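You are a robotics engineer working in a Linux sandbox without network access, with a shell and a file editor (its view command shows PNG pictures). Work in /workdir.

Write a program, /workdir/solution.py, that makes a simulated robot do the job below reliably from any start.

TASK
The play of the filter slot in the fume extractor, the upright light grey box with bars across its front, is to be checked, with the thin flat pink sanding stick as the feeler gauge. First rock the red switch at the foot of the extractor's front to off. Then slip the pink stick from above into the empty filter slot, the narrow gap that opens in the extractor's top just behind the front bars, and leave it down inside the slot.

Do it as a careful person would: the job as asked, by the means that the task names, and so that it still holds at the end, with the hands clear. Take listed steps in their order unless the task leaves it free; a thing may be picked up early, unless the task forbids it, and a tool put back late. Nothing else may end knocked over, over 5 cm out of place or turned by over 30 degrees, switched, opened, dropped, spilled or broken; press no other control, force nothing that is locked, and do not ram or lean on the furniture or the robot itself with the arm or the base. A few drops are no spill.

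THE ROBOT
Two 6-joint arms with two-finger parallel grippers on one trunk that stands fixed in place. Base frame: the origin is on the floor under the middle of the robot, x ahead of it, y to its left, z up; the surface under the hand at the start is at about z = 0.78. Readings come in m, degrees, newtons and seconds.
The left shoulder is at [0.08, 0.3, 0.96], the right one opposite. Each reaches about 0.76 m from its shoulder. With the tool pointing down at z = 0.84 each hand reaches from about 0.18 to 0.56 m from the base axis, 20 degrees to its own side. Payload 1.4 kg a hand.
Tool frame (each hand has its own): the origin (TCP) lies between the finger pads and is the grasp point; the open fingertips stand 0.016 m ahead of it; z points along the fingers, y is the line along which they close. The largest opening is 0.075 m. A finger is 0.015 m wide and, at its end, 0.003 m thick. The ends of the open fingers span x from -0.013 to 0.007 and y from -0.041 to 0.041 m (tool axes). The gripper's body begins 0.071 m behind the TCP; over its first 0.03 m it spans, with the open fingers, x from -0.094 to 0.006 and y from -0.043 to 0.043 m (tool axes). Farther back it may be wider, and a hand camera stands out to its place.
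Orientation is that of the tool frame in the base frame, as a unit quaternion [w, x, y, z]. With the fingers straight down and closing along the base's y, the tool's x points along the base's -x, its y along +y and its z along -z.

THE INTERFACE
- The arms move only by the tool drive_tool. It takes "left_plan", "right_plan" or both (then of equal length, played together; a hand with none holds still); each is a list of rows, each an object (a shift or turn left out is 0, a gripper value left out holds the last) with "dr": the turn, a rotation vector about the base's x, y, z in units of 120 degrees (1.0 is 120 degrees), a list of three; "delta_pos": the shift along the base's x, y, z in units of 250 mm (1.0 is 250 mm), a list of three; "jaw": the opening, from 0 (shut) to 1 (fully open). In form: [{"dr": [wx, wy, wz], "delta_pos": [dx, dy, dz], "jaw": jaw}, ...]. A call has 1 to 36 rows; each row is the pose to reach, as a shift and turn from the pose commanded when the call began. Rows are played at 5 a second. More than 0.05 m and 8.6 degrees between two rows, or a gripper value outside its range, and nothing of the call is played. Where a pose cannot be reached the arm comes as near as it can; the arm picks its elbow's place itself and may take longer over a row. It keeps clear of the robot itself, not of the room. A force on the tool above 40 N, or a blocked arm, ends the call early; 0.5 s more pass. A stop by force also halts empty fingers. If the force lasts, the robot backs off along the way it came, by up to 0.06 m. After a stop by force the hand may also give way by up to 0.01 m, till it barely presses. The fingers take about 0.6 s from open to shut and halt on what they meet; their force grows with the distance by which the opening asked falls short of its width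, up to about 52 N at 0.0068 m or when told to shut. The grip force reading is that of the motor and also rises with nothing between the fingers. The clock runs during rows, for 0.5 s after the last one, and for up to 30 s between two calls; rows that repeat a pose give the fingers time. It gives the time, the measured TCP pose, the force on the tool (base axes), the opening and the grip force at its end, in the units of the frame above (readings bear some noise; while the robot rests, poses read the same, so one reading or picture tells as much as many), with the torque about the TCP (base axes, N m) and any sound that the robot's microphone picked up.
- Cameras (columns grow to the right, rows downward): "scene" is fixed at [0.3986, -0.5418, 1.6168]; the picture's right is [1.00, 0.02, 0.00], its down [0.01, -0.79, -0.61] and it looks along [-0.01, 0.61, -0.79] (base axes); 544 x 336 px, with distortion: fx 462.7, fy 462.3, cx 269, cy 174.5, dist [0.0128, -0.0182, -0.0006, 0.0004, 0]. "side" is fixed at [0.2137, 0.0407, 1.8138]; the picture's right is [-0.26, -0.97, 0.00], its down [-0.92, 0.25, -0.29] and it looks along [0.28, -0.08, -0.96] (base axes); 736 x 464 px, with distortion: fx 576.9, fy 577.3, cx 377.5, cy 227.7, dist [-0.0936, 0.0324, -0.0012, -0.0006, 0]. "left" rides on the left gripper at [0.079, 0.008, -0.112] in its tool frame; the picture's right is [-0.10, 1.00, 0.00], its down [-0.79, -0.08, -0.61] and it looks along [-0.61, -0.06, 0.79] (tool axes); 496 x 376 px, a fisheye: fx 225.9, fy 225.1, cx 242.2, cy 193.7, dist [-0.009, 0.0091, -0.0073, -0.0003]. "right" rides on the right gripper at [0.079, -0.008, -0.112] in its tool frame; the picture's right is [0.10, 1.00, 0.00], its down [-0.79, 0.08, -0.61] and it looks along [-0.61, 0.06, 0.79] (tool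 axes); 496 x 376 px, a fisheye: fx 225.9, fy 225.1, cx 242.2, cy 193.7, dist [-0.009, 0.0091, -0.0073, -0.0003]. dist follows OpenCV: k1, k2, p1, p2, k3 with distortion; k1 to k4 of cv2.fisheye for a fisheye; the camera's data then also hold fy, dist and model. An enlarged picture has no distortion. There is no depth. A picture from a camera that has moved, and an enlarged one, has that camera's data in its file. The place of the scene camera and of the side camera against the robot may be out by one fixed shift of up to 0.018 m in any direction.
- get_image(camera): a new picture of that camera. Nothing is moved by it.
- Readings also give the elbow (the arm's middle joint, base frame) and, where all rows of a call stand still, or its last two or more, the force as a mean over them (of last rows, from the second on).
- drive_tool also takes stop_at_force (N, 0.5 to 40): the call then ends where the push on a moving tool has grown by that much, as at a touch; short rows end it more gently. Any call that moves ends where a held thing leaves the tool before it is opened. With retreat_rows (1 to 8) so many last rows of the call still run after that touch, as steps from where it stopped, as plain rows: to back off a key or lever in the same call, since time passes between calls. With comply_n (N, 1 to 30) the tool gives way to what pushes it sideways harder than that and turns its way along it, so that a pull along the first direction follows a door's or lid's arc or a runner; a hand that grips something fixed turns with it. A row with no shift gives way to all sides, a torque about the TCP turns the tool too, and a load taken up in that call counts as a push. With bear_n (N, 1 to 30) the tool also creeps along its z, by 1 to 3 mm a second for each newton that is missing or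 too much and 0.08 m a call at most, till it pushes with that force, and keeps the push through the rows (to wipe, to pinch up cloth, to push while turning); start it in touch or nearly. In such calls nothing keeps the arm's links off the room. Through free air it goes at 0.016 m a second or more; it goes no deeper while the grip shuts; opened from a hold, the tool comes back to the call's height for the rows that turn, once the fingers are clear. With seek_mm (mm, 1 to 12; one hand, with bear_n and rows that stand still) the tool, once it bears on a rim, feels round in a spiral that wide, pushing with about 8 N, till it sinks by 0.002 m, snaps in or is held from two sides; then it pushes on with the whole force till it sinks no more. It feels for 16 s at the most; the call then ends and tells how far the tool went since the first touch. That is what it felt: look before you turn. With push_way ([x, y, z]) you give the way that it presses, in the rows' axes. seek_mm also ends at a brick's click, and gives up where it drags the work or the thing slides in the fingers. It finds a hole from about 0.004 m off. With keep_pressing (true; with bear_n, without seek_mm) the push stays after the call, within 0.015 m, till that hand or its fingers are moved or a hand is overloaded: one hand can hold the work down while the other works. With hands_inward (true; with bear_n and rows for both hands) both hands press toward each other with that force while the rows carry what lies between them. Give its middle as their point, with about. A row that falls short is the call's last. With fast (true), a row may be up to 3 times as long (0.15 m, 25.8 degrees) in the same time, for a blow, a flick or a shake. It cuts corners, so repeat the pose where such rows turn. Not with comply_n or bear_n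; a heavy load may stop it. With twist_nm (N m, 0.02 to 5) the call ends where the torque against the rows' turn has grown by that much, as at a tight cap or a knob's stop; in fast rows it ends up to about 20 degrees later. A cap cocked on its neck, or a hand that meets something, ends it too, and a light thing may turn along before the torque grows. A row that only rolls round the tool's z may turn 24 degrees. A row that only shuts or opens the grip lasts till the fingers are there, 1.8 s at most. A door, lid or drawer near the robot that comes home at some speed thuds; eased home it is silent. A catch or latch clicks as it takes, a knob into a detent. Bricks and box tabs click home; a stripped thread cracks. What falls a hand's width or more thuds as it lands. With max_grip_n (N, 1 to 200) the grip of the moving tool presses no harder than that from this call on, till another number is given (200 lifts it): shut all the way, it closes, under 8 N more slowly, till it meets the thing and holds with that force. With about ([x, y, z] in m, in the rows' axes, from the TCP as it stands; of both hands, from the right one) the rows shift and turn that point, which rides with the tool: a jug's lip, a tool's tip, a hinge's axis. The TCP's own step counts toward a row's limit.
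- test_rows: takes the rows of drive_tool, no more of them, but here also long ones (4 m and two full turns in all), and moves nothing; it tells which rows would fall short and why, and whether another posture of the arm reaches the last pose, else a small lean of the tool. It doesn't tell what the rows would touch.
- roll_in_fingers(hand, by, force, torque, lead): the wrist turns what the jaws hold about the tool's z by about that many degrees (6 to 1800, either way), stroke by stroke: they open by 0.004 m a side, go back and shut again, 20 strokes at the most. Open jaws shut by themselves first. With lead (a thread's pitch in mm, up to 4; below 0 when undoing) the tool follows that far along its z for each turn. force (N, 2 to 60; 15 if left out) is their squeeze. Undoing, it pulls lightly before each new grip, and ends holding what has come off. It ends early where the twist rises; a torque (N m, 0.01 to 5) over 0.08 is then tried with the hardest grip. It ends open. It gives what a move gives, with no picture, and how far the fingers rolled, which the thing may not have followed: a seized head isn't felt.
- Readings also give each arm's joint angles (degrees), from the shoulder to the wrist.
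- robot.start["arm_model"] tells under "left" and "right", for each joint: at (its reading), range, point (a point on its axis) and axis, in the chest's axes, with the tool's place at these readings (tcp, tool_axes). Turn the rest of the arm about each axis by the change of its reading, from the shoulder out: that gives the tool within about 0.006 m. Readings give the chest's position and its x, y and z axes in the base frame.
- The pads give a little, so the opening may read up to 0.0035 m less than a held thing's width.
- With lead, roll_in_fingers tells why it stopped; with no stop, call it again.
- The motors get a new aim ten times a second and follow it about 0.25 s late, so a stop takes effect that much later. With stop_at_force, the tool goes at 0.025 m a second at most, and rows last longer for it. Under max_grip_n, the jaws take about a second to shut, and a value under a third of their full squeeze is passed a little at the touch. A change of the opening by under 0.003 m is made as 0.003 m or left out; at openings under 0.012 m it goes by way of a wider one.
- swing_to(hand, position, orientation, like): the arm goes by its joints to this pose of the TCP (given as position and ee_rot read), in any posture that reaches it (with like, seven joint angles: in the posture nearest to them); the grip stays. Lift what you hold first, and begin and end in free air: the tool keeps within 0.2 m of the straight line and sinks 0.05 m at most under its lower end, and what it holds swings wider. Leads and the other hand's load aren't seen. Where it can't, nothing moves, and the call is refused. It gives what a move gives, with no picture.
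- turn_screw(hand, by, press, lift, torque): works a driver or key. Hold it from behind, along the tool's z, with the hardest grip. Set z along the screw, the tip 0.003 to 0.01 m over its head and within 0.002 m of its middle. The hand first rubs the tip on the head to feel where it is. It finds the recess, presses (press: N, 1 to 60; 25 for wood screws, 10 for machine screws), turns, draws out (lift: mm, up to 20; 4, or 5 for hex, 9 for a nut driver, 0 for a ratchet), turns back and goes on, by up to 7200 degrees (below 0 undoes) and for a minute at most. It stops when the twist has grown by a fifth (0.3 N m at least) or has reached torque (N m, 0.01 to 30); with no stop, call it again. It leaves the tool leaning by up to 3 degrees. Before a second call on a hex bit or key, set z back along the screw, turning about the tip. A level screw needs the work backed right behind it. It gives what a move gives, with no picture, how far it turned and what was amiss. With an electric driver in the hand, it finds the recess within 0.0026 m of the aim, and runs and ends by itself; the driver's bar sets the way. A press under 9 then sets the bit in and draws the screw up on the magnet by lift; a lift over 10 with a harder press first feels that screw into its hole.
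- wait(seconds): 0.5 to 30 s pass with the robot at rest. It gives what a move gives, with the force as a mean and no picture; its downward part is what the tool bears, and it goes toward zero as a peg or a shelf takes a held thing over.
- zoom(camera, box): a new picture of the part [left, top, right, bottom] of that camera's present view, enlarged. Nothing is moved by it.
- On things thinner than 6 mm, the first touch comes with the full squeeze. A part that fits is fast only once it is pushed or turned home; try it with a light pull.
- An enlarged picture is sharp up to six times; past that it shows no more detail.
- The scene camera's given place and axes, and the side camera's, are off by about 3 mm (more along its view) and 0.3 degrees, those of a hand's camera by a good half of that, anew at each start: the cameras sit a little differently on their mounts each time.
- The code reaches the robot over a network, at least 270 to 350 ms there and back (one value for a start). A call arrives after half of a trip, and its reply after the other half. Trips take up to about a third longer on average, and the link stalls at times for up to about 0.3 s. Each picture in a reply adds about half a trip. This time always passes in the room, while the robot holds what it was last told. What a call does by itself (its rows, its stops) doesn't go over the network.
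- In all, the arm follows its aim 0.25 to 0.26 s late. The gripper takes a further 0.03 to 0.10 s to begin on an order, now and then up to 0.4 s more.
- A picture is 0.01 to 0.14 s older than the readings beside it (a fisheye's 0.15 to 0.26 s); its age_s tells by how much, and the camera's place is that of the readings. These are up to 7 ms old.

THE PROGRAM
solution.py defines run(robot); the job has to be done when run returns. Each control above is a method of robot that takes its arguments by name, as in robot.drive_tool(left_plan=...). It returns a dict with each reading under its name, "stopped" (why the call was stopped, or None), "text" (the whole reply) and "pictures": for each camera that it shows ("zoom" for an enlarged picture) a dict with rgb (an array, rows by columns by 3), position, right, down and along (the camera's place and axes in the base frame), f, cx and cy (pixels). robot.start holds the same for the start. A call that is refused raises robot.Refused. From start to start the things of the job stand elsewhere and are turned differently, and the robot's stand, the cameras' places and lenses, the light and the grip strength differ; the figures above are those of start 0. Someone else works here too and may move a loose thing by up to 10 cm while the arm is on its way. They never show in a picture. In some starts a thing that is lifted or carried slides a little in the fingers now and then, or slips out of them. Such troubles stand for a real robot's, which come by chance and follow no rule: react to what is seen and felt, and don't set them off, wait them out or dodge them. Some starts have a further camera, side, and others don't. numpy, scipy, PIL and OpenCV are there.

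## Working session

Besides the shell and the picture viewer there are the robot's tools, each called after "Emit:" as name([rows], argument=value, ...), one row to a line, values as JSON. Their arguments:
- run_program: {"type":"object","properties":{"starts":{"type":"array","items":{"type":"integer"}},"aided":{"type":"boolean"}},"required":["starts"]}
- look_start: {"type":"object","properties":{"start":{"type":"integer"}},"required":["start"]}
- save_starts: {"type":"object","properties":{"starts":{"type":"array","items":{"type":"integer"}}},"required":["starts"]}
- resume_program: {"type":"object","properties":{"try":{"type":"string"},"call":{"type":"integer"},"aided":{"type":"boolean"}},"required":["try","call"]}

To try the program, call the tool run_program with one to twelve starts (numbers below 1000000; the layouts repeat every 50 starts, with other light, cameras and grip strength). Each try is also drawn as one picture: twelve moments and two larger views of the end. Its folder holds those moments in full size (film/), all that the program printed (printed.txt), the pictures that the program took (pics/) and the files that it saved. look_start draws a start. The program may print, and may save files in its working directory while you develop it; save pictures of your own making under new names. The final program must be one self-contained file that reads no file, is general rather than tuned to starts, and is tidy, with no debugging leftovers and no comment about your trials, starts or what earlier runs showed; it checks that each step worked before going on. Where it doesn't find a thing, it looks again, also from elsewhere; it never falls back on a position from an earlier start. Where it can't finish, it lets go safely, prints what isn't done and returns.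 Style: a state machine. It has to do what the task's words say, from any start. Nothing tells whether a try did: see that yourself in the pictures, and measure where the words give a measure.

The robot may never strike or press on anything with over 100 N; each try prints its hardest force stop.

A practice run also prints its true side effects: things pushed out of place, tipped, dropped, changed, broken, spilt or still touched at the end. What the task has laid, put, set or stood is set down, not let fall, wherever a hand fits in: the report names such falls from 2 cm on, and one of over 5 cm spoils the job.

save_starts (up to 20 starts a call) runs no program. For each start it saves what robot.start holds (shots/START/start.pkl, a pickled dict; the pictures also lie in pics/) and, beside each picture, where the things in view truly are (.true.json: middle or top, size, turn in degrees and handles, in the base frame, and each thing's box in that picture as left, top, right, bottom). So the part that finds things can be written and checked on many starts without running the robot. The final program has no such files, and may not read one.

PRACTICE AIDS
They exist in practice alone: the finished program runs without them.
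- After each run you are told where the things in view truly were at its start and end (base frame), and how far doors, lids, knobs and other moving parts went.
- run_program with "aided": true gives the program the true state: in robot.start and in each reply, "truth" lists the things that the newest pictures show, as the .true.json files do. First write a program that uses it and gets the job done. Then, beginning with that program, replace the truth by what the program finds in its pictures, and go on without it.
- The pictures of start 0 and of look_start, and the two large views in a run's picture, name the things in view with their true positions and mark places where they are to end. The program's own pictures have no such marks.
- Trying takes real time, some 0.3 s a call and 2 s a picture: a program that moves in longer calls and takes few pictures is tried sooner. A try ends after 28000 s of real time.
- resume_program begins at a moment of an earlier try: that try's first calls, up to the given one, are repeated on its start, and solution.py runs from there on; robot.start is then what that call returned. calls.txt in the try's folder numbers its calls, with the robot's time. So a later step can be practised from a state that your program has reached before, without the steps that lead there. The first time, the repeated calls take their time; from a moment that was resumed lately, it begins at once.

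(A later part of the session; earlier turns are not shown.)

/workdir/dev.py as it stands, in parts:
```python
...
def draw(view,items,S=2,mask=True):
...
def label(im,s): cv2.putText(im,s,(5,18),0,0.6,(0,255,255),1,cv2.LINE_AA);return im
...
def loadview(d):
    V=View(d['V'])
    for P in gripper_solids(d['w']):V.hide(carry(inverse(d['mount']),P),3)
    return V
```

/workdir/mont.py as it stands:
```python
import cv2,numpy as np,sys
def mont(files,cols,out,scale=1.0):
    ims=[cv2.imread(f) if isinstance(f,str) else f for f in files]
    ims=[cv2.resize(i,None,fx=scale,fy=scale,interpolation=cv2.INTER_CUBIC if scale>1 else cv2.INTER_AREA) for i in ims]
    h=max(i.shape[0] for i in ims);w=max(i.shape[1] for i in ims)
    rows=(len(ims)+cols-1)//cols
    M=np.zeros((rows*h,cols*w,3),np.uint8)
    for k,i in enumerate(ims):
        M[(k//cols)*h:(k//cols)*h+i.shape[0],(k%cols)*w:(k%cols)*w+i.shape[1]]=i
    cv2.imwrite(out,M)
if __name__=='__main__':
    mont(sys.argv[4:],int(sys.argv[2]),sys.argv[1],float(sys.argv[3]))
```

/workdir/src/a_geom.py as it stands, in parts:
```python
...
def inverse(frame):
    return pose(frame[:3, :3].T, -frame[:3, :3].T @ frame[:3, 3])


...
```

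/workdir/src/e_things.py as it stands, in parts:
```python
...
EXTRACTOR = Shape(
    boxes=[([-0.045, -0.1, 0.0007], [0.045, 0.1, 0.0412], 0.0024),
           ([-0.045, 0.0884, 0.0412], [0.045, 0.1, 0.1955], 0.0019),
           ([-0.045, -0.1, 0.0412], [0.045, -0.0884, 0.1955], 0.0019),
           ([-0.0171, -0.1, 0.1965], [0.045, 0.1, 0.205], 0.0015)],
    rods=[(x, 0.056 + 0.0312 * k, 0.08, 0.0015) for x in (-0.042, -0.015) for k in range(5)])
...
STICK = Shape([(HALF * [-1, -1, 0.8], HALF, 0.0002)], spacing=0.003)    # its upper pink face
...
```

```bash
cd /workdir && cat src/f_find.py src/g_arm.py
```

```text
# --------------------------------------------------------------------------
# Finding things
# --------------------------------------------------------------------------

GOOD_FIT = 0.5


def red_mask(view):
    red, green, blue = np.moveaxis(view.smooth, 2, 0)
    mask = ((red > 1.8 * green) & (red > 1.8 * blue) & (red > 25)).astype(np.uint8)
    return cv2.morphologyEx(mask, cv2.MORPH_CLOSE, np.ones((3, 3), np.uint8))


def extractor_shows(view, place, quality):
    """Whether a fit rests on enough of the extractor's edges to be believed."""
    return quality > GOOD_FIT and Outline(EXTRACTOR, view, place).share > 0.25


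def find_extractor(view, camera):
    """The extractor's pose in the camera's axes, tried round each red spot; or None."""
    face = ROCKER_PIVOT + [ROCKER[0][0] + 0.002, 0, 0]
    _, _, stats, middles = cv2.connectedComponentsWithStats(red_mask(view) & view.clear)
    spots = []
    for area, middle in zip(stats[1:, cv2.CC_STAT_AREA], middles[1:]):
        spot = view.on_level(middle, BENCH + face[2], camera)[0]
        distance = np.linalg.norm(spot - camera[:3, 3])
        misfit = abs(np.log(area * (distance / view.focal[0]) ** 2 / 3e-4))
        if distance < 0.7 and misfit < 1.2:
            spots.append((misfit, distance, *spot))
    best = None, 0.0
    for _, distance, *spot in sorted(spots)[:6]:
        pivot = carry(inverse(camera), spot)
        starts = []
        for yaw in heading(spot - camera[:3, 3]) + np.arange(-72, 73, 12):
            guess = inverse(camera) @ pose(rz(yaw), spot - rz(yaw) @ face)
            starts += scatter(EXTRACTOR, view, guess, pivot, (4.0, 1.5, 70 * distance), 750)[:2]
        for _, start in sorted(starts, key=lambda start: start[0])[:8]:
            place, quality = refine(EXTRACTOR, view, start)
            upright = (camera @ place)[2, 2] > np.cos(np.radians(12))
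            if upright and quality > best[1] and extractor_shows(view, place, quality):
                best = place, quality
    return best[0]


def rocker_angle(view, place):
    """The switch's tilt, from the outline of its red face; None if that isn't seen whole."""
    rounding = 0.001
    core = corners(ROCKER[0] + rounding, ROCKER[1] - rounding)
    pivot = carry(place, ROCKER_PIVOT)
    scale = view.focal[0] / np.linalg.norm(pivot)
    mask = red_mask(view) & view.outline(pivot + corners([-0.018] * 3, [0.018] * 3))
    if mask.sum() < 20:
        return None
    redness = view.smooth[..., 0] - view.smooth[..., 1]
    mask &= redness > 0.3 * np.percentile(redness[mask > 0], 75)
    _, labels, stats, _ = cv2.connectedComponentsWithStats(mask)
    pixels = np.argwhere(labels == 1 + np.argmax(stats[1:, cv2.CC_STAT_AREA]))[:, ::-1]
    ways = np.array([rz(angle)[:2, 0] for angle in range(0, 360, 15)])
    seen = (pixels @ ways.T).max(0) / scale
    free = np.c_[ways, np.ones(len(ways))]
    fits = []
    for angle in range(-20, 21):
        drawn = view.project(carry(place @ pose(ry(angle), ROCKER_PIVOT), core))
        rest = seen - (drawn @ ways.T).max(0) / scale - rounding
        offset = np.linalg.lstsq(free, rest, rcond=None)[0]
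        fits.append((np.std(rest - free @ offset), np.abs(offset).max(), angle))
    misfit, offset, angle = min(fits)
    return angle if misfit < 0.0008 and offset < 0.003 else None


def pinkness(view, colours):
    """From 0 to 1: how far colours of a view have the stick's hue."""
    red, green, blue = np.moveaxis(np.maximum(colours, 1), -1, 0)
    return (ramp(magenta(colours) / view.tint, 1.06, 1.12) * ramp(red / green, 1.9, 1.7)
            * ramp(red / blue, 0.9, 1.0))


def pink_and_glare(view, colours, ground):
    """From 0 to 1: how far colours stand out pink, or white, from a ground with that much red."""
    red, _, blue = np.moveaxis(colours, -1, 0)
    ground = np.clip(ground, 15, 100)
    return (pinkness(view, colours) * ramp(red / ground, 1.2, 1.65),
            ramp(magenta(colours) / view.tint, 0.86, 0.92)
            * ramp(np.minimum(red, blue) / ground, 1.7, 2.1))


def pink_bars(view, bench, cell=0.002):
    """Poses on the bench at which a picture shows a pink bar of the stick's size, best first."""
    xs, ys = np.arange(-0.4, 0.35, cell), np.arange(-0.6, 0.6, cell)
    colours, seen = view.patch(bench, xs, ys, 2 * HALF[2])
    ground = cv2.medianBlur(np.clip(colours[..., 0], 0, 255).astype(np.uint8), 41)
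    pink, glare = pink_and_glare(view, colours, ground)
    likeness = (seen * np.maximum(pink, 0.6 * glare)).astype(np.float32)
    patch = np.stack(np.meshgrid(*[np.arange(-45, 46) * cell] * 2), -1)
    merit, yaws = np.zeros_like(likeness), np.zeros_like(likeness)
    for yaw in range(0, 180, 4):
        along, across = np.moveaxis(np.abs(patch @ rz(yaw)[:2, :2]), -1, 0)
        inner = (along < HALF[0]) & (across < HALF[1] - 0.002)
        outer = (along < HALF[0] + 0.02) & (across < HALF[1] + 0.014)
        outer &= (along > HALF[0] + 0.006) | (across > HALF[1] + 0.005)
        score = cv2.filter2D(likeness, -1, inner / inner.sum() - 1.2 * outer / outer.sum())
        yaws[score > merit] = yaw
        merit = np.maximum(merit, score)
    bars = []
    while len(bars) < 4 and merit.max() > 0.2:
        row, col = np.unravel_index(np.argmax(merit), merit.shape)
        bars.append(bench @ pose(rz(yaws[row, col]), [xs[col], ys[row], HALF[2]]))
        cv2.circle(merit, (int(col), int(row)), int(HALF[0] / cell), 0, -1)
    return bars


def stick_profile(view, place, along):
    """Per point along a pose's line: is it in view, how pink, and how much a narrow glare."""
    colours, seen = view.patch(place, along, (-0.006, 0.0, 0.006), HALF[2])
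    beside, beside_seen = view.patch(place, along, (-0.021, 0.021), HALF[2])
    ground = np.median(beside[beside_seen, 0]) if beside_seen.any() else 0
    pink, glare = np.max(np.array(pink_and_glare(view, colours, ground)) * seen, 1)
    broad = np.max(pink_and_glare(view, beside, ground)[1] * beside_seen, 0)
    return seen.any(0), pink, np.minimum(glare * (1 - broad), 1 - pink)


def stick_run(along, seen, likeness):
    """The stretch of a profile that is like the stick: (misfit in length, middle, scale)."""
    total = np.r_[0, np.cumsum(np.where(seen, likeness - 0.5, -0.001))]
    last = np.argmax(total - np.minimum.accumulate(total))
    first = np.argmin(total[:last + 1])
    if last - first < 60 or first < 6 or last > len(along) - 7:
        return np.inf, 0.0, 1.0
    ends = along[[first, last]]
    shown = [seen[end - 6:end + 6].all() for end in (first, last)]
    if not any(shown):
        return np.inf, 0.0, 1.0
    middle, scale = np.mean((ends + [HALF[0], -HALF[0]])[shown]), 2 * HALF[0] / np.ptp(ends)
    if all(shown):
        return abs(np.log(scale)), middle, scale
    return 0.04 + max(0.0, -np.log(scale)), middle, 1.0


def fit_lying(view, place, least_pink=0.0):
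    """The lying stick near a pose (camera's axes), its ends set where its colour stops; or None."""
    along, doubt = np.arange(-0.13, 0.13, 0.0005), ((0.2, 0.7, 4.0), (10.0, 10.0, 6.0))
    place = max((refine(STICK, view, place @ pose(place=[0, across, 0]), doubt, (8, 6, 4, 3))
                 for across in (0.0, -0.006, 0.006)), key=lambda fit: fit[1])[0]
    for _ in range(2):
        seen, pink, glare = stick_profile(view, place, along)
        misfit, middle, scale = min(stick_run(along, seen, pink + trust * glare)
                                    for trust in (1.0, 0.6, 0.0))
        if misfit > 0.15:
            return None
        place = pose(place[:3, :3], carry(place, [middle, 0, 0]) * scale)
        place, quality = refine(STICK, view, place, doubt, (3, 2, 1.5, 1.5))
    body = seen & (np.abs(along - middle) < HALF[0])
    solid = np.mean((pink + glare)[body]) > 0.8 and np.mean(pink[body]) >= least_pink
    return place if solid and quality > GOOD_FIT else None


def find_stick(view, bench):
    """The stick lying round a pose on the bench, both in the camera's axes; or None."""
    for bar in pink_bars(view, bench):
        place = fit_lying(view, bar, 0.15)
        if place is not None:
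            return place
    return None


def stick_in_slot(view, place):
    """Whether the stick shows behind the extractor's front bars, and not before its foot."""
    def pink_area(x, low, high, cell=0.001):
        colours, seen = view.patch(place, x, np.arange(SLOT[0][1], SLOT[1][1], cell),
                                   np.arange(low, high, cell))
        return np.sum(pinkness(view, colours) * ramp(colours[..., 0], 30, 45) * seen) * cell ** 2

    face = 4 * HALF[0] * HALF[1]
    return (pink_area(SLOT_MIDDLE, SLOT[0][2], SLOT[1][2]) > 0.4 * face
            and pink_area(CASE[0][0], 0.004, SLOT[0][2] - 0.006) < 0.12 * face)


def fit_held(view, place, pivot, swings=(0,)):
    """The held stick's pose (camera's axes), tried swung about its grip; or None."""
    starts = [turned(place, turn(swing * place[:3, 1]), pivot) for swing in swings]
    place, quality = max((refine(STICK, view, start, ((0.5, 5.0, 2.0), 6.0)) for start in starts),
                         key=lambda fit: fit[1])
    return place if quality > GOOD_FIT else None


def levelled(frame):
    return pose(rz(heading(frame[:3, 0])), frame[:3, 3])


# --------------------------------------------------------------------------
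# The arms
# --------------------------------------------------------------------------

class Setback(Exception):
    """A step didn't work out."""


class Linkage:
    """An arm's joints: the tool's pose from their angles, and the other way round."""

    def __init__(self, model, chest):
        limits = np.array(model["range"], float)
        self.free = np.flatnonzero(limits[:, 1] > limits[:, 0])
        self.low, self.high = limits[self.free].T
        self.rest = np.array(model["at"], float)[self.free]
        self.points = carry(chest, np.array(model["point"])[self.free])
        self.axes = unit(np.array(model["axis"])[self.free]) @ chest[:3, :3].T
        self.tool = chest @ pose(squared_up(np.array(model["tool_axes"]).T), model["tcp"])

    def forward(self, angles):
        """The tool's pose, and a point on each joint and its axis."""
        frame, points, axes = np.eye(4), [], []
        for point, axis, angle in zip(self.points, self.axes, angles - self.rest):
            points.append(carry(frame, point))
            axes.append(frame[:3, :3] @ axis)
            rotation = turn(axis * angle)
            frame = frame @ pose(rotation, point - rotation @ point)
        return frame @ self.tool, np.array(points), np.array(axes)

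    def solve(self, goal, angles=None):
        """The angles that reach a pose, or None."""
        angles = self.rest if angles is None else angles
        for _ in range(30):
            tool, points, axes = self.forward(angles)
            twist = cv2.Rodrigues(goal[:3, :3] @ tool[:3, :3].T)[0].ravel()
            miss = np.r_[goal[:3, 3] - tool[:3, 3], 0.2 * twist]
            if np.linalg.norm(miss) < 3e-4:
                return angles
            slopes = np.hstack([np.cross(axes, tool[:3, 3] - points), 0.2 * axes])
            step = np.linalg.solve(slopes @ slopes.T + 1e-4 * np.eye(6), slopes @ miss)
            step *= min(1.0, 0.5 / np.abs(step).max())
            angles = np.clip(angles + np.degrees(step), self.low, self.high)
        return None

    def leeway(self, goal):
        """The degrees that the joints keep from their ends and the elbow from straight."""
        angles = self.solve(goal)
        if angles is None:
            return -1.0
        shoulder, elbow, wrist = self.forward(angles)[1][1:4]
        bend = np.degrees(np.arccos(unit(elbow - shoulder) @ unit(wrist - elbow)))
        return min(bend - 15, *(angles - self.low), *(self.high - angles))


class Link:
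    """Calls to the robot, with its newest readings."""

    def __init__(self, robot):
        self.robot, self.reading = robot, dict(robot.start)

    def call(self, name, **arguments):
        try:
            reply = getattr(self.robot, name)(**arguments)
        except self.robot.Refused as refusal:
            raise Setback(f"the robot refused a call: {refusal}") from None
        self.reading.update(reply)
        return reply


class Hand:
    """One arm with its gripper and camera. Its poses are the readings as corrected by sight."""

    def __init__(self, link, side):
        self.link, self.side = link, side
        self.outward = 1 if side == "left" else -1
        start = link.reading
        chest = pose(squared_up(np.array(start["chest axes"]).T), start["chest position"])
        self.linkage = Linkage(start["arm_model"][side], chest)
        self.mount = inverse(self.read()) @ View(start["pictures"][side]).frame
        self.twist, self.offset = np.eye(3), np.zeros(3)
        self.load = None                # the held stick's pose in the tool's axes

    def reading(self, name):
        return np.array(self.link.reading[f"{self.side}_{name}"], float)

    def angles(self):
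        return self.reading("joint angles")[self.linkage.free]

    def read(self):
        return pose(Rotation.from_quat(np.roll(self.reading("ee_rot"), -1)).as_matrix(),
                    self.reading("position"))

    def as_true(self, tool):
        return pose(self.twist @ tool[:3, :3], tool[:3, 3] + self.offset)

    def as_read(self, tool):
        return pose(self.twist.T @ tool[:3, :3], tool[:3, 3] - self.offset)

    def pose(self):
        return self.as_true(self.read())

    def camera(self):
        return self.pose() @ self.mount

    def correct(self, camera):
        """Take a camera pose that a picture has shown as the true one."""
        tool, read = camera @ inverse(self.mount), self.read()
        self.twist, self.offset = tool[:3, :3] @ read[:3, :3].T, tool[:3, 3] - read[:3, 3]

    def look(self, box=None):
        """A new picture, or an enlarged part of one, with the gripper left out."""
        if box is None:
            view = View(self.link.call("get_image", camera=self.side)["pictures"][self.side])
        else:
            view = View(self.link.call("zoom", camera=self.side, box=box)["pictures"]["zoom"])
        for solid in gripper_solids(self.reading("width")):
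            view.hide(carry(inverse(self.mount), solid), 3)
        return view

    def look_closer(self, view, points, margin):
        """An enlarged picture of the part of a view round points (camera's axes)."""
        pixels = view.project(points)
        box = np.clip([pixels.min(0) - margin, pixels.max(0) + margin], 0, view.size)
        return self.look(box.astype(int).ravel().tolist())

    def play(self, poses, opening=None, **guards):
        """Lead the tool through poses, each taken as a step from the first; tells any stop."""
        rows = [{"delta_pos": list((tool[:3, 3] - poses[0][:3, 3]) / 0.25),
                 "dr": list(turn_of(tool[:3, :3] @ poses[0][:3, :3].T) / 120)}
                for tool in [*poses[1:], poses[-1]]]
        if opening is not None:
            rows = [{**row, "jaw": opening / 0.075} for row in rows]
        reply = self.link.call("drive_tool", **{f"{self.side}_plan": rows}, **guards)
        if self.load is not None and self.reading("width") < HALF[1]:
            self.load = None
            raise Setback("the stick slipped from the fingers")
        return reply["stopped"]

    def step(self, shift, opening=None, rows=1):
        """Shift the tool from where it was last told to be."""
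        self.play([pose(place=k * shift) for k in np.linspace(0, 1, rows + 1)], opening)

    def miss(self, goal):
        """The shift and the turn that are left to a pose."""
        here = self.pose()
        return goal[:3, 3] - here[:3, 3], turn_of(goal[:3, :3] @ here[:3, :3].T)

    def near(self, goal, metres, degrees):
        shift, twist = self.miss(goal)
        return np.linalg.norm(shift) < metres and np.linalg.norm(twist) < degrees

    def move(self, goal, opening=None, pace=0.02, **guards):
        """Go straight to a pose."""
        shift, twist = self.miss(goal)
        count = max(np.linalg.norm(shift) / pace, np.linalg.norm(twist) / 6)
        shares = np.linspace(0, 1, min(int(count) + 2, 35))
        return self.play([pose(turn(twist * k), shift * k) for k in shares], opening, **guards)

    def settle(self, goal, within=0.002, degrees=1.0, rounds=4):
        """Take up, in free air, what the joints' friction has left of the way to a pose."""
        for _ in range(rounds):
            if self.near(goal, within, degrees):
                return
            if self.move(goal) or self.reading("force")[2] > 6.5:
                raise Setback(f"the {self.side} arm has met something")
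```

```bash
cd /workdir && cat src/h_room.py src/i_plan.py
```

```text
# --------------------------------------------------------------------------
# Room to move
# --------------------------------------------------------------------------

# Balls (x, y, z, radius in the tool's axes) round the gripper's body, motor and camera.
BODY = np.array(
    [(x, y, -0.08, 0.026) for x in (-0.073, -0.044, -0.015) for y in (-0.03, 0, 0.03)]
    + [(-0.044, 0, -0.12, 0.038), (-0.044, 0, -0.16, 0.038),
       (0.083, 0, -0.12, 0.028), (0.045, 0, -0.135, 0.02), (0.015, 0, -0.135, 0.02)])
# The same round one finger, with y counted from its pad.
FINGER = np.array([(0, 0.002, 0.012, 0.005), (-0.004, 0.004, 0.002, 0.01),
                   (-0.01, 0.005, -0.013, 0.016), (-0.015, 0.008, -0.038, 0.022),
                   (-0.04, 0.008, -0.04, 0.022)])
# What the arms keep off, as boxes in the extractor's axes: the extractor itself, and the crowded
# parts of the bench behind it and farther off to its sides.
KEEP_OFF = [CASE, ([0.15, -2, 0], [2, 2, 0.2]),
            ([0.07, 0.34, 0], [2, 2, 0.18]), ([0.07, -2, 0], [2, -0.34, 0.18])]


def clearances(hand, extractor, angles, width, load=None):
    """How far an arm in a posture stays from the things on the bench, and from the bench."""
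    tool, joints, axes = hand.linkage.forward(angles)
    balls = [BODY, *((FINGER + [0, width / 2, 0, 0]) * [1, side, 1, 1] for side in (-1, 1))]
    if load is not None:
        balls.append(np.c_[carry(load, 0.9 * SPINE), np.full(len(SPINE), HALF[1])])
    motor = joints[4] + 0.028 * axes[4] * np.sign(axes[4] @ (joints[4] - joints[5]))
    arm = np.vstack([np.linspace(joints[2], joints[3], 6), np.linspace(joints[3], motor, 3)[1:]])
    balls = np.vstack([*balls, np.c_[carry(inverse(tool), arm), np.full(len(arm), 0.042)]])
    middles, radii = carry(inverse(extractor) @ hand.as_true(tool), balls[:, :3]), balls[:, 3]
    return np.array([min(np.min(box_distance(middles, *box) - radii) for box in KEEP_OFF),
                     np.min(middles[:, 2] - radii)])


def route(hand, extractor, goal, width):
    """Postures from the present one to a pose's, with a detour where the direct way is tight."""
    first = hand.angles()
    last = hand.linkage.solve(hand.as_read(goal))
    if last is None:
        raise Setback(f"the {hand.side} hand can't reach its goal")

    def room(angles):
        return clearances(hand, extractor, angles, width, hand.load)

    def shortfall(stops):
        line = np.vstack([np.linspace(a, b, 12) for a, b in zip(stops, stops[1:])])
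        gone = np.r_[0, np.cumsum(np.abs(np.diff(line, axis=0)).max(1))][:, None] / 1500
        wanted = np.minimum(0.035, np.minimum(room(first) + gone, room(last) + gone[-1] - gone))
        return np.max(wanted - [room(angles) for angles in line])

    ways = [[first, last]]
    for back, lift, share in itertools.product((0.0, 0.05, 0.1), (0.04, 0.1), (0.5, 0.15, 0.85)):
        between = first + share * (last - first)
        tool = hand.linkage.forward(between)[0]
        via = hand.linkage.solve(shifted(tool, lift * UP - back * extractor[:3, 0]), between)
        if via is not None:
            ways.append([first, via, last])
    for stops in ways:
        if shortfall(stops) < 0.003:
            return stops
    stops = min(ways, key=shortfall)
    if shortfall(stops) > 0.02:
        raise Setback(f"the {hand.side} hand has no clear way")
    return stops


def travel(hand, extractor, goal, opening=None):
    """Take a hand to a pose through free air, by its joints."""
    stops = route(hand, extractor, goal, max(hand.reading("width"), opening or 0))
    poses = [hand.linkage.forward(stops[0])[0]]
    for a, b in zip(stops, stops[1:]):
        line = [hand.linkage.forward(angles)[0] for angles in np.linspace(a, b, 120)]
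        for tool in line:
            step = inverse(poses[-1]) @ tool
            if (np.linalg.norm(step[:3, 3]) > 0.02 or np.linalg.norm(turn_of(step[:3, :3])) > 5
                    or tool is line[-1]):
                poses.append(tool)
    for k in range(0, len(poses) - 1, 34):
        stopped = hand.play(poses[k:k + 35], opening)
        if stopped:
            raise Setback(f"the {hand.side} hand was stopped on its way: {stopped}")


# --------------------------------------------------------------------------
# Choosing grasps
# --------------------------------------------------------------------------

FINGERTIP = np.array([0.0, 0.0, 0.016])
OPENING = 0.042                         # of the fingers on their way round the stick
OVERHANG = 0.012                        # of the stick's end beyond the fingertips' middle
HOVER = 0.018                           # height over a grasp from which it is aimed
END_GRASPS = [(OVERHANG - HALF[0], lean) for lean in (15, 10, 5)]
SHIFT_GRASPS = list(itertools.product((0.0, -0.02, 0.02, -0.04, 0.04, -0.058, 0.058),
                                      (15, 0, -15, -30, -40)))


def grasp_pose(along, lean):
    """The tool in the stick's axes: fingertips on the bench, camera toward the stick's +x end."""
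    attitude = rz(180) @ ry(lean) @ DOWN
    height = 0.004 * abs(np.sin(np.radians(lean))) - HALF[2]
    return pose(attitude, [along, 0, height] - attitude @ FINGERTIP)


def both_ways(stick):
    return [stick, stick @ pose(rz(180))]


def above(hand, tool, height):
    """A pose raised by a height, leaning outward where the wrist needs that."""
    lifted = shifted(tool, height * UP)
    axis = unit(np.cross(tool[:3, 3] - hand.linkage.points[0], UP))
    for lean in range(0, 41, 4):
        raised = turned(lifted, turn(lean * axis), lifted[:3, 3])
        if hand.linkage.leeway(hand.as_read(raised)) > 2:
            return raised
    return lifted


def ease(hand, extractor, tool):
    """The reach and room that a pose on the bench leaves: 0 too little, 0.5 fair, 1 ample."""
    leeway = hand.linkage.leeway(hand.as_read(tool))
    if leeway < 0:
        return 0.0
    room = clearances(hand, extractor, hand.linkage.solve(hand.as_read(tool)), OPENING)[0]
    marks = 0.0, 0.5, 1.0
    return min(np.interp(leeway, (2, 7, 17), marks), np.interp(room, (0.006, 0.022, 0.038), marks))


def slot_pose(extractor, load, y, swing, height):
    """The tool that holds the stick upright over the slot's middle, its foot at a height."""
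    middle = [SLOT_MIDDLE, y, height + HALF[0]]
    return extractor @ pose(rz(swing) @ ry(90) @ rx(180), middle) @ inverse(load)


def slot_entry(hand, extractor, load):
    """Where along the slot, and how swung about its length, the stick goes in best; or None."""
    for swing, y in itertools.product((0, -8, -16, -24), (0.02, 0.035, 0.05)):
        entry = hand.outward * y, hand.outward * swing
        if all(hand.linkage.leeway(hand.as_read(slot_pose(extractor, load, *entry, height))) > 8
               for height in (CASE[1][2] + 0.04, SLOT[0][2])):
            return entry
    return None


def end_grasp(hand, extractor, stick):
    """A grasp of the stick's end that suits the slot: (stick, grasp, None), or None."""
    for along, lean in END_GRASPS:
        grasp = grasp_pose(along, lean)
        way = max(both_ways(stick), key=lambda way: ease(hand, extractor, way @ grasp))
        if (ease(hand, extractor, way @ grasp) >= 0.5
                and slot_entry(hand, extractor, inverse(grasp))):
            return way, grasp, None
    return None


def handy_spots(hand, extractor):
    """Poses on the free front strip of the bench where a hand can take the stick by its end."""
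    spots = [extractor @ pose(rz(hand.outward * yaw), [x, hand.outward * y, HALF[2]])
             for x, y, yaw in itertools.product((-0.05, -0.08, -0.11), (0.2, 0.24, 0.28),
                                                (-75, -90, -105, -120))]
    grasp = grasp_pose(*END_GRASPS[0])
    return [spot for spot in spots if ease(hand, extractor, spot @ grasp) > 0.9]


def nearest_spot(hand, extractor, spots, stick, grasp):
    """The spot, of those that a grasp can reach, to which the stick has the least way; or None."""
    def effort(spot):
        step = inverse(stick) @ spot
        return np.linalg.norm(step[:3, 3]) + np.linalg.norm(turn_of(step[:3, :3])) / 1000

    targets = sorted((way for spot in spots for way in both_ways(spot)), key=effort)
    return next((spot for least in (0.9, 0.55) for spot in targets
                 if ease(hand, extractor, spot @ grasp) > least), None)


def shift_grasp(hand, extractor, stick):
    """A grasp that can bring the stick to a handy spot: (stick, grasp, spot), or None."""
    options = []
    for way, (along, lean) in itertools.product(both_ways(stick), SHIFT_GRASPS):
        grasp = grasp_pose(along, lean)
        spare = ease(hand, extractor, way @ grasp)
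        if spare > 0:
            options.append((spare - 4 * abs(along) - abs(lean) / 300, way, grasp))
    spots = handy_spots(hand, extractor)
    for _, way, grasp in sorted(options, key=lambda option: -option[0]):
        spot = nearest_spot(hand, extractor, spots, way, grasp)
        if spot is not None:
            return way, grasp, spot
    return None
```

```bash
cd /workdir && cat > t15.py <<'EOF'
import sys
from dev import *
run=sys.argv[1];idx=[int(a) for a in sys.argv[2:]]
D=pickle.load(open(f'runs/{run}/views.pkl','rb'))
ims=[]
for i in idx:
    d=D[i];V=loadview(d)
    items=[(EXTRACTOR,inverse(d['cam'])@d['TE'],(0,255,0))]
    if d['load'] is not None: items.append((STICK,inverse(d['mount'])@d['load'],(255,255,0)))
    im=draw(V,items,2 if V.size[0]<600 else 1)
    ims.append(label(im,f"{i} {d['tag']}"))
H=max(i.shape[0] for i in ims)
ims=[cv2.copyMakeBorder(i,0,H-i.shape[0],0,4,cv2.BORDER_CONSTANT) for i in ims]
cv2.imwrite('v/a.png',np.hstack(ims))
EOF
python3 t15.py 016_start12004 25 27; tail -75 runs/016_start12004/log.txt | cut -c1-170
```

```text
  350s l n2 tip [-90.4  49.9 241.1] F [-1.   2.7 -0.8] w 18.1 g 51 foot [-87.5  49.7 109.6] ax [  0.2  -0.  -57.3] 
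  look 36 l  
    fix [-1.6  3.9 -5.2] [ 3.7 -0.6 -2.8]
  354s l n8 tip [-89.7  50.3 380.7] F [-0.9 -1.   0.4] w 18.1 g 51 foot [-86.1  49.3 249.2] ax [  0.5  -0.4 -57.3] 
  look 37 l  
  look 38 l [188, 0, 282, 208] 
    load tip [-60.4   0.2   5.7] lean 18.8 side 0.8 centre [-82.7  49.  320.5] ax [  1.2  -0.7 -57.3]
  356s l n4 tip [-34.3  50.2 377.1] F [ 0.1 -0.6  2. ] w 18.1 g 51 foot [-28.2  49.2 246.7] ax [  0.2  -0.2 -57.3] 
== lower 
  358s l n2 tip [-32.2  48.  354.9] F [ 3.8 -6.2  4.1] w 18.1 g 51 foot [-29.2  51.2 224.5] ax [ -1.2   1.7 -57.3] 
  359s l n2 tip [-34.1  50.2 356. ] F [ 4.3 -6.5  4.2] w 18.1 g 51 foot [-28.7  49.  225.6] ax [ -0.1  -0.3 -57.3] 
  360s l n2 tip [-34.8  51.2 347.6] F [ 2.9 -6.7  3.3] w 18.1 g 51 foot [-28.5  50.4 217.2] ax [  0.3  -0.1 -57.3] 
  look 39 l  
  look 40 l [188, 0, 282, 208] 
    load tip [-60.4   0.2   5.7] lean 18.9 side 0.7 centre [-28.7  50.4 287.2] ax [  0.4  -0.2 -57.3]
  363s l n2 tip [-35.   50.8 343.9] F [ 2.4 -3.7  2.5] w 18.1 g 51 foot [-29.1  49.4 213.5] ax [  0.1  -0.4 -57.3] 
  364s l n2 tip [-34.3  49.2 330.2] F [ 4.9 -9.6  4.7] w 18.1 g 51 foot [-29.1  49.2 199.8] ax [ -0.2   0.3 -57.3] 
  365s l n2 tip [-33.9  50.4 320. ] F [ 3.  -5.3  2.4] w 18.1 g 51 foot [-28.6  50.3 189.6] ax [ -0.1   0.2 -57.3] 
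  look 41 l  
    fix [ 3.   2.  -4.7] [ 3.5  1.1 -3.1]
  look 42 l [188, 0, 281, 208] 
    load tip [-60.4   0.3   5.4] lean 18.9 side 0.7 centre [-26.1  47.9 259.5] ax [ -1.8   0.1 -57.3]
  368s l n2 tip [-31.8  52.4 320.8] F [ 3.  -6.1  2.8] w 18.1 g 51 foot [-26.3  50.9 190.4] ax [  0.1  -0.4 -57.3] 
  369s l n2 tip [-34.3  50.6 312.3] F [ 4.1 -4.9  2.1] w 18.1 g 51 foot [-28.4  50.1 182. ] ax [  0.2   0.  -57.3] 
  370s l n2 tip [-34.1  51.1 303. ] F [ 3.1 -3.9  2.4] w 18.1 g 51 foot [-28.7  51.5 172.6] ax [  0.    0.4 -57.3] 
  372s l n2 tip [-34.2  50.3 294.6] F [-0.3  0.3 -0.3] w 18.1 g 51 foot [-29.   49.8 164.2] ax [ -0.    0.  -57.3] 
  look 43 l  
    fix [ 3.9  3.4 -4.4] [ 3.7  0.9 -2.7]
  look 44 l [187, 0, 281, 208] 
    load tip [-60.4   0.1   7.4] lean 16.4 side 0.7 centre [-28.4  51.5 234.3] ax [ -2.4   0.6 -57.2]
  374s l n2 tip [-34.8  50.9 293.6] F [ 3.9 -4.2  2.5] w 18.1 g 51 foot [-28.3  48.8 163.1] ax [ -0.4  -0.5 -57.3] 
  376s l n2 tip [-36.3  50.8 288.3] F [ 2.4 -2.7  1.7] w 18.1 g 51 foot [-28.3  49.6 158. ] ax [  0.3  -0.1 -57.3] 
  377s l n2 tip [-36.4  51.2 279.4] F [ 1.3 -1.7 -0.4] w 18.1 g 51 foot [-28.5  49.7 149.1] ax [  0.3  -0.2 -57.3] 
  378s l n2 tip [-36.3  51.6 275.5] F [ 0.8 -0.4  0.9] w 18.1 g 51 foot [-28.3  50.4 145.2] ax [  0.3  -0.1 -57.3] 
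  379s l n2 tip [-36.6  51.6 269.7] F [ 0.1 -0.4  1.6] w 18.1 g 51 foot [-28.5  50.1 139.3] ax [  0.3  -0.3 -57.3] 
  381s l n2 tip [-35.9  50.8 263.1] F [0.4 0.1 2.5] w 18.1 g 51 foot [-28.5  50.2 132.7] ax [  0.    0.1 -57.3] 
  382s l n2 tip [-36.1  50.4 255.1] F [ 1.2 -2.9  2.3] w 18.1 g 51 foot [-28.8  49.2 124.7] ax [  0.   -0.1 -57.3] 
  look 45 l  
    fix [ 4.5  4.1 -3.5] [ 3.7  1.1 -2.9]
  look 46 l [186, 0, 281, 208] 
    load tip [-60.4   0.1   6.8] lean 15.8 side 0.7 centre [-29.5  50.1 195.4] ax [ -0.7  -0.  -57.3]
  385s l n2 tip [-34.6  50.3 247.5] F [-0.8  0.6  1. ] w 18.1 g 51 foot [-27.9  48.8 117.1] ax [ -0.   -0.3 -57.3] 
  386s l n2 tip [-35.  51. 238.] F [ 0.7 -0.3  2.5] w 18.1 g 52 foot [-28.3  49.5 107.6] ax [ -0.   -0.3 -57.3] 
  388s l n2 tip [-35.1  51.4 228.8] F [ 0.  -0.6  2.3] w 18.1 g 51 foot [-28.2  51.   98.4] ax [  0.    0.2 -57.3] 
  389s l n2 tip [-35.1  50.4 219.5] F [ 1.4 -0.4  0.9] w 18.1 g 51 foot [-28.2  49.9  89.1] ax [  0.    0.1 -57.3] 
  390s l n2 tip [-35.7  51.3 211.4] F [-0.4  0.3  2. ] w 18.1 g 51 foot [-28.8  50.8  81. ] ax [  0.    0.1 -57.3] 
  look 47 l  
    fix [ 2.7  6.  -4.3] [ 3.7 -0.1 -2.4]
  look 48 l [186, 0, 281, 208] 
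    load tip [-60.4   0.2   3. ] lean 17.5 side 0.7 centre [-31.2  52.9 150.8] ax [  2.9  -0.3 -57.2]
  393s l n2 tip [-33.7  50.6 200.4] F [-3.4  4.8 -0.9] w 18.1 g 51 foot [-30.5  52.   70. ] ax [  0.1   0.7 -57.3] 
  394s l n2 tip [-30.5  48.4 199.6] F [ 0.1 -0.1  1.2] w 18.1 g 51 foot [-27.5  46.8  69.2] ax [  0.   -0.6 -57.3] 
  395s l n2 tip [-31.6  50.9 190.7] F [-0.7 -0.4  2.1] w 18.1 g 51 foot [-29.2  50.6  60.2] ax [ -0.3  -0.  -57.3] 
  397s l n2 tip [-30.6  49.3 187.4] F [ 0.6 -2.5  2.5] w 18.1 g 51 foot [-27.5  48.5  56.9] ax [  0.   -0.2 -57.3] 
  look 49 l  
    fix [ 1.5  4.7 -4.2] [ 3.5  0.3 -2.9]
== let_go 
  400s l n4 tip [-31.7  48.2 187.3] F [-1.  -0.2  1.3] w 34.0 g 0  
  402s l n7 tip [-32.2  49.4 198.1] F [-0.7 -0.1 -2.2] w 34.0 g 0  
  403s l n2 tip [-31.2  48.  219.8] F [ 0.5 -1.1 -1.3] w 34.0 g 0  
  405s l n6 tip [-110.1   45.3  223.6] F [ 4.  -7.3  0.3] w 34.0 g 0  
== check 
  412s l n27 tip [-235.1  515.4  210.2] F [2.6 0.8 2.4] w 34.0 g 0  
  414s r n8 tip [-211.5  -98.   244.1] F [ 1.  -1.9 -1.3] w 0.0 g 36  
  look 50 r  
    fix [-1.   0.  -1.7] [-0.4  1.7  0.1]
  look 51 r [186, 50, 321, 195] 
  look 52 r  
    fix [-0.6  0.3 -1.2] [-0.5  1.8  0.1]
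  look 53 r [186, 23, 276, 113] 
    rocker -9
    slotted True
== finish 
  420s r n8 tip [-263.9 -207.2  207.9] F [ 1.3  0.1 -0.9] w 0.0 g 36  
cpu 24
```

View /workdir/v/a.png

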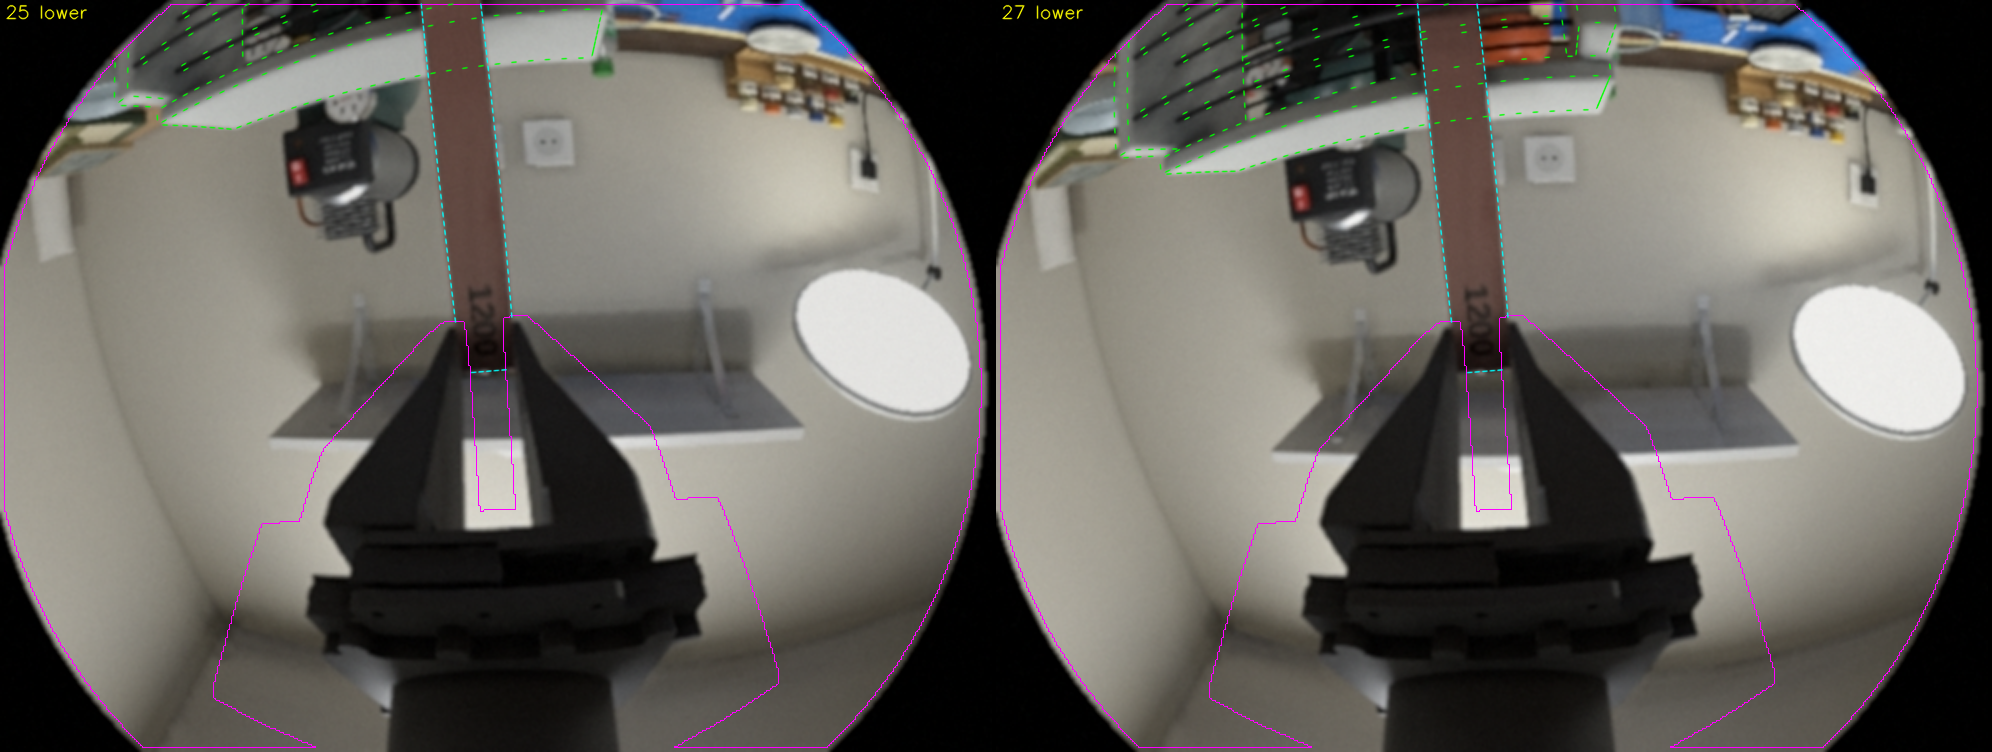

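```bash
cd /workdir && sed -n 100,135p runs/016_start12004/calls.txt | cut -c1-260; ls runs/016_start12004/film; cat runs/016_start12004/printed.txt | head -30
```

```text
100 153.2 s drive_tool
101 154.4 s drive_tool
102 155.6 s drive_tool
103 156.9 s drive_tool
104 158.2 s drive_tool
105 159.4 s drive_tool
106 160.7 s drive_tool
107 161.9 s drive_tool
108 163.2 s drive_tool
109 164.4 s drive_tool
110 165.7 s drive_tool
111 166.9 s drive_tool
112 168.2 s drive_tool
113 169.7 s drive_tool
114 171.6 s drive_tool
115 174.1 s drive_tool
116 175.7 s drive_tool
117 177.2 s drive_tool
118 178.7 s drive_tool
119 180.5 s drive_tool
120 186.6 s drive_tool
121 188.2 s drive_tool
122 189.4 s drive_tool
123 190.7 s drive_tool
124 191.9 s drive_tool
125 193.2 s drive_tool
126 194.5 s drive_tool
127 195.7 s drive_tool
128 197.0 s drive_tool
129 198.2 s drive_tool
130 200.2 s drive_tool
131 201.4 s drive_tool
132 202.7 s drive_tool
133 204.0 s drive_tool
134 205.3 s drive_tool
135 206.6 s drive_tool
00_0s.png
01_26s.png
02_53s.png
03_77s.png
04_103s.png
05_129s.png
06_152s.png
07_188s.png
08_233s.png
09_288s.png
10_356s.png
11_420s.png
Setback in lower: the stick does not go down freely.
Setback in lay_handy: the hand did not find the bench where it should be.
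Setback in lay_handy: the hand did not find the bench where it should be.
Setback in lay_handy: the hand did not find the bench where it should be.
Setback in lay_handy: the hand did not find the bench where it should be.
Setback in lay_handy: the hand did not find the bench where it should be.
Setback in lay_handy: the hand did not find the bench where it should be.
Setback in lay_handy: the hand did not find the bench where it should be.
Setback in lay_handy: the hand did not find the bench where it should be.
```

```bash
cd /workdir && python3 t15.py 016_start12004 26 28 42 44; sed -n 1,45p runs/016_start2018/log.txt | cut -c1-170
```

```text
== draw_back 
  2s l n7 tip [304.1 300.3 933.3] F [ 2.6 -0.8  0.8] w 0.0 g 42  
  4s r n7 tip [ 301.7 -301.3  933.6] F [ 5.9 -0.9  1. ] w 0.0 g 41  
== seek_extractor 
  7s r n9 tip [ 319.5 -246.8 1029.3] F [ 1.1 -0.7  1.2] w 0.0 g 40  
  look 0 r  
    fix [ 0. -0. -0.] [-2.8  1.7 -0. ]
== switch_off 
  14s r n16 tip [-125.6  -67.7   82.9] F [-0.7 -0.7  1.6] w 0.0 g 41  
  look 1 r  
    fix [ 6.  -6.2  3. ] [-4.1  1.4 -0.1]
  17s r n4 tip [-99.3 -69.2  36.4] F [-5.3 -2.4  3.1] w 0.0 g 42  
  look 2 r  
!! setback must_sight the extractor is not where it was
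!! setback read_switch the extractor is not where it was
!! setback switch_off the extractor is not where it was
== recover 
  22s r n4 tip [-111.3  -67.8   82. ] F [ 2.9  2.2 -1.9] w 0.0 g 41  
== seek_extractor 
  26s r n16 tip [-264.6 -197.3  252.4] F [2.2 0.4 1.2] w 0.0 g 41  
  look 3 r  
    fix [0.8 2.5 3.1] [-3.2  1.9  0.2]
== switch_off 
  31s r n16 tip [-130.2  -69.4   76.8] F [-2.2 -1.9  1.9] w 0.0 g 40  
  look 4 r  
    fix [ 5.2 -5.7  4.5] [-4.1  1.8 -0.1]
  34s r n4 tip [-96.3 -68.8  39.9] F [-1.8 -0.7  0.8] w 0.0 g 41  
  look 5 r  
!! setback must_sight the extractor is not where it was
!! setback read_switch the extractor is not where it was
!! setback switch_off the extractor is not where it was
== recover 
  39s r n4 tip [-108.2  -67.    85.4] F [ 1.8  0.2 -2.5] w 0.0 g 41  
== seek_extractor 
  43s r n16 tip [-262.6 -195.2  252.9] F [ 1.4 -0.2  0.9] w 0.0 g 41  
  look 6 r  
    fix [1.5 1.9 2.9] [-3.3  2.  -0. ]
== switch_off 
  48s r n16 tip [-129.2  -72.6   78.1] F [-1.9 -1.4  1.3] w 0.0 g 40  
  look 7 r  
    fix [ 5.2 -6.1  4.2] [-4.2  1.7 -0.1]
  50s r n4 tip [-100.9  -69.8   39.3] F [-2.9 -1.6  1.4] w 0.0 g 41  
  look 8 r  
!! setback must_sight the extractor is not where it was
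!! setback read_switch the extractor is not where it was
```

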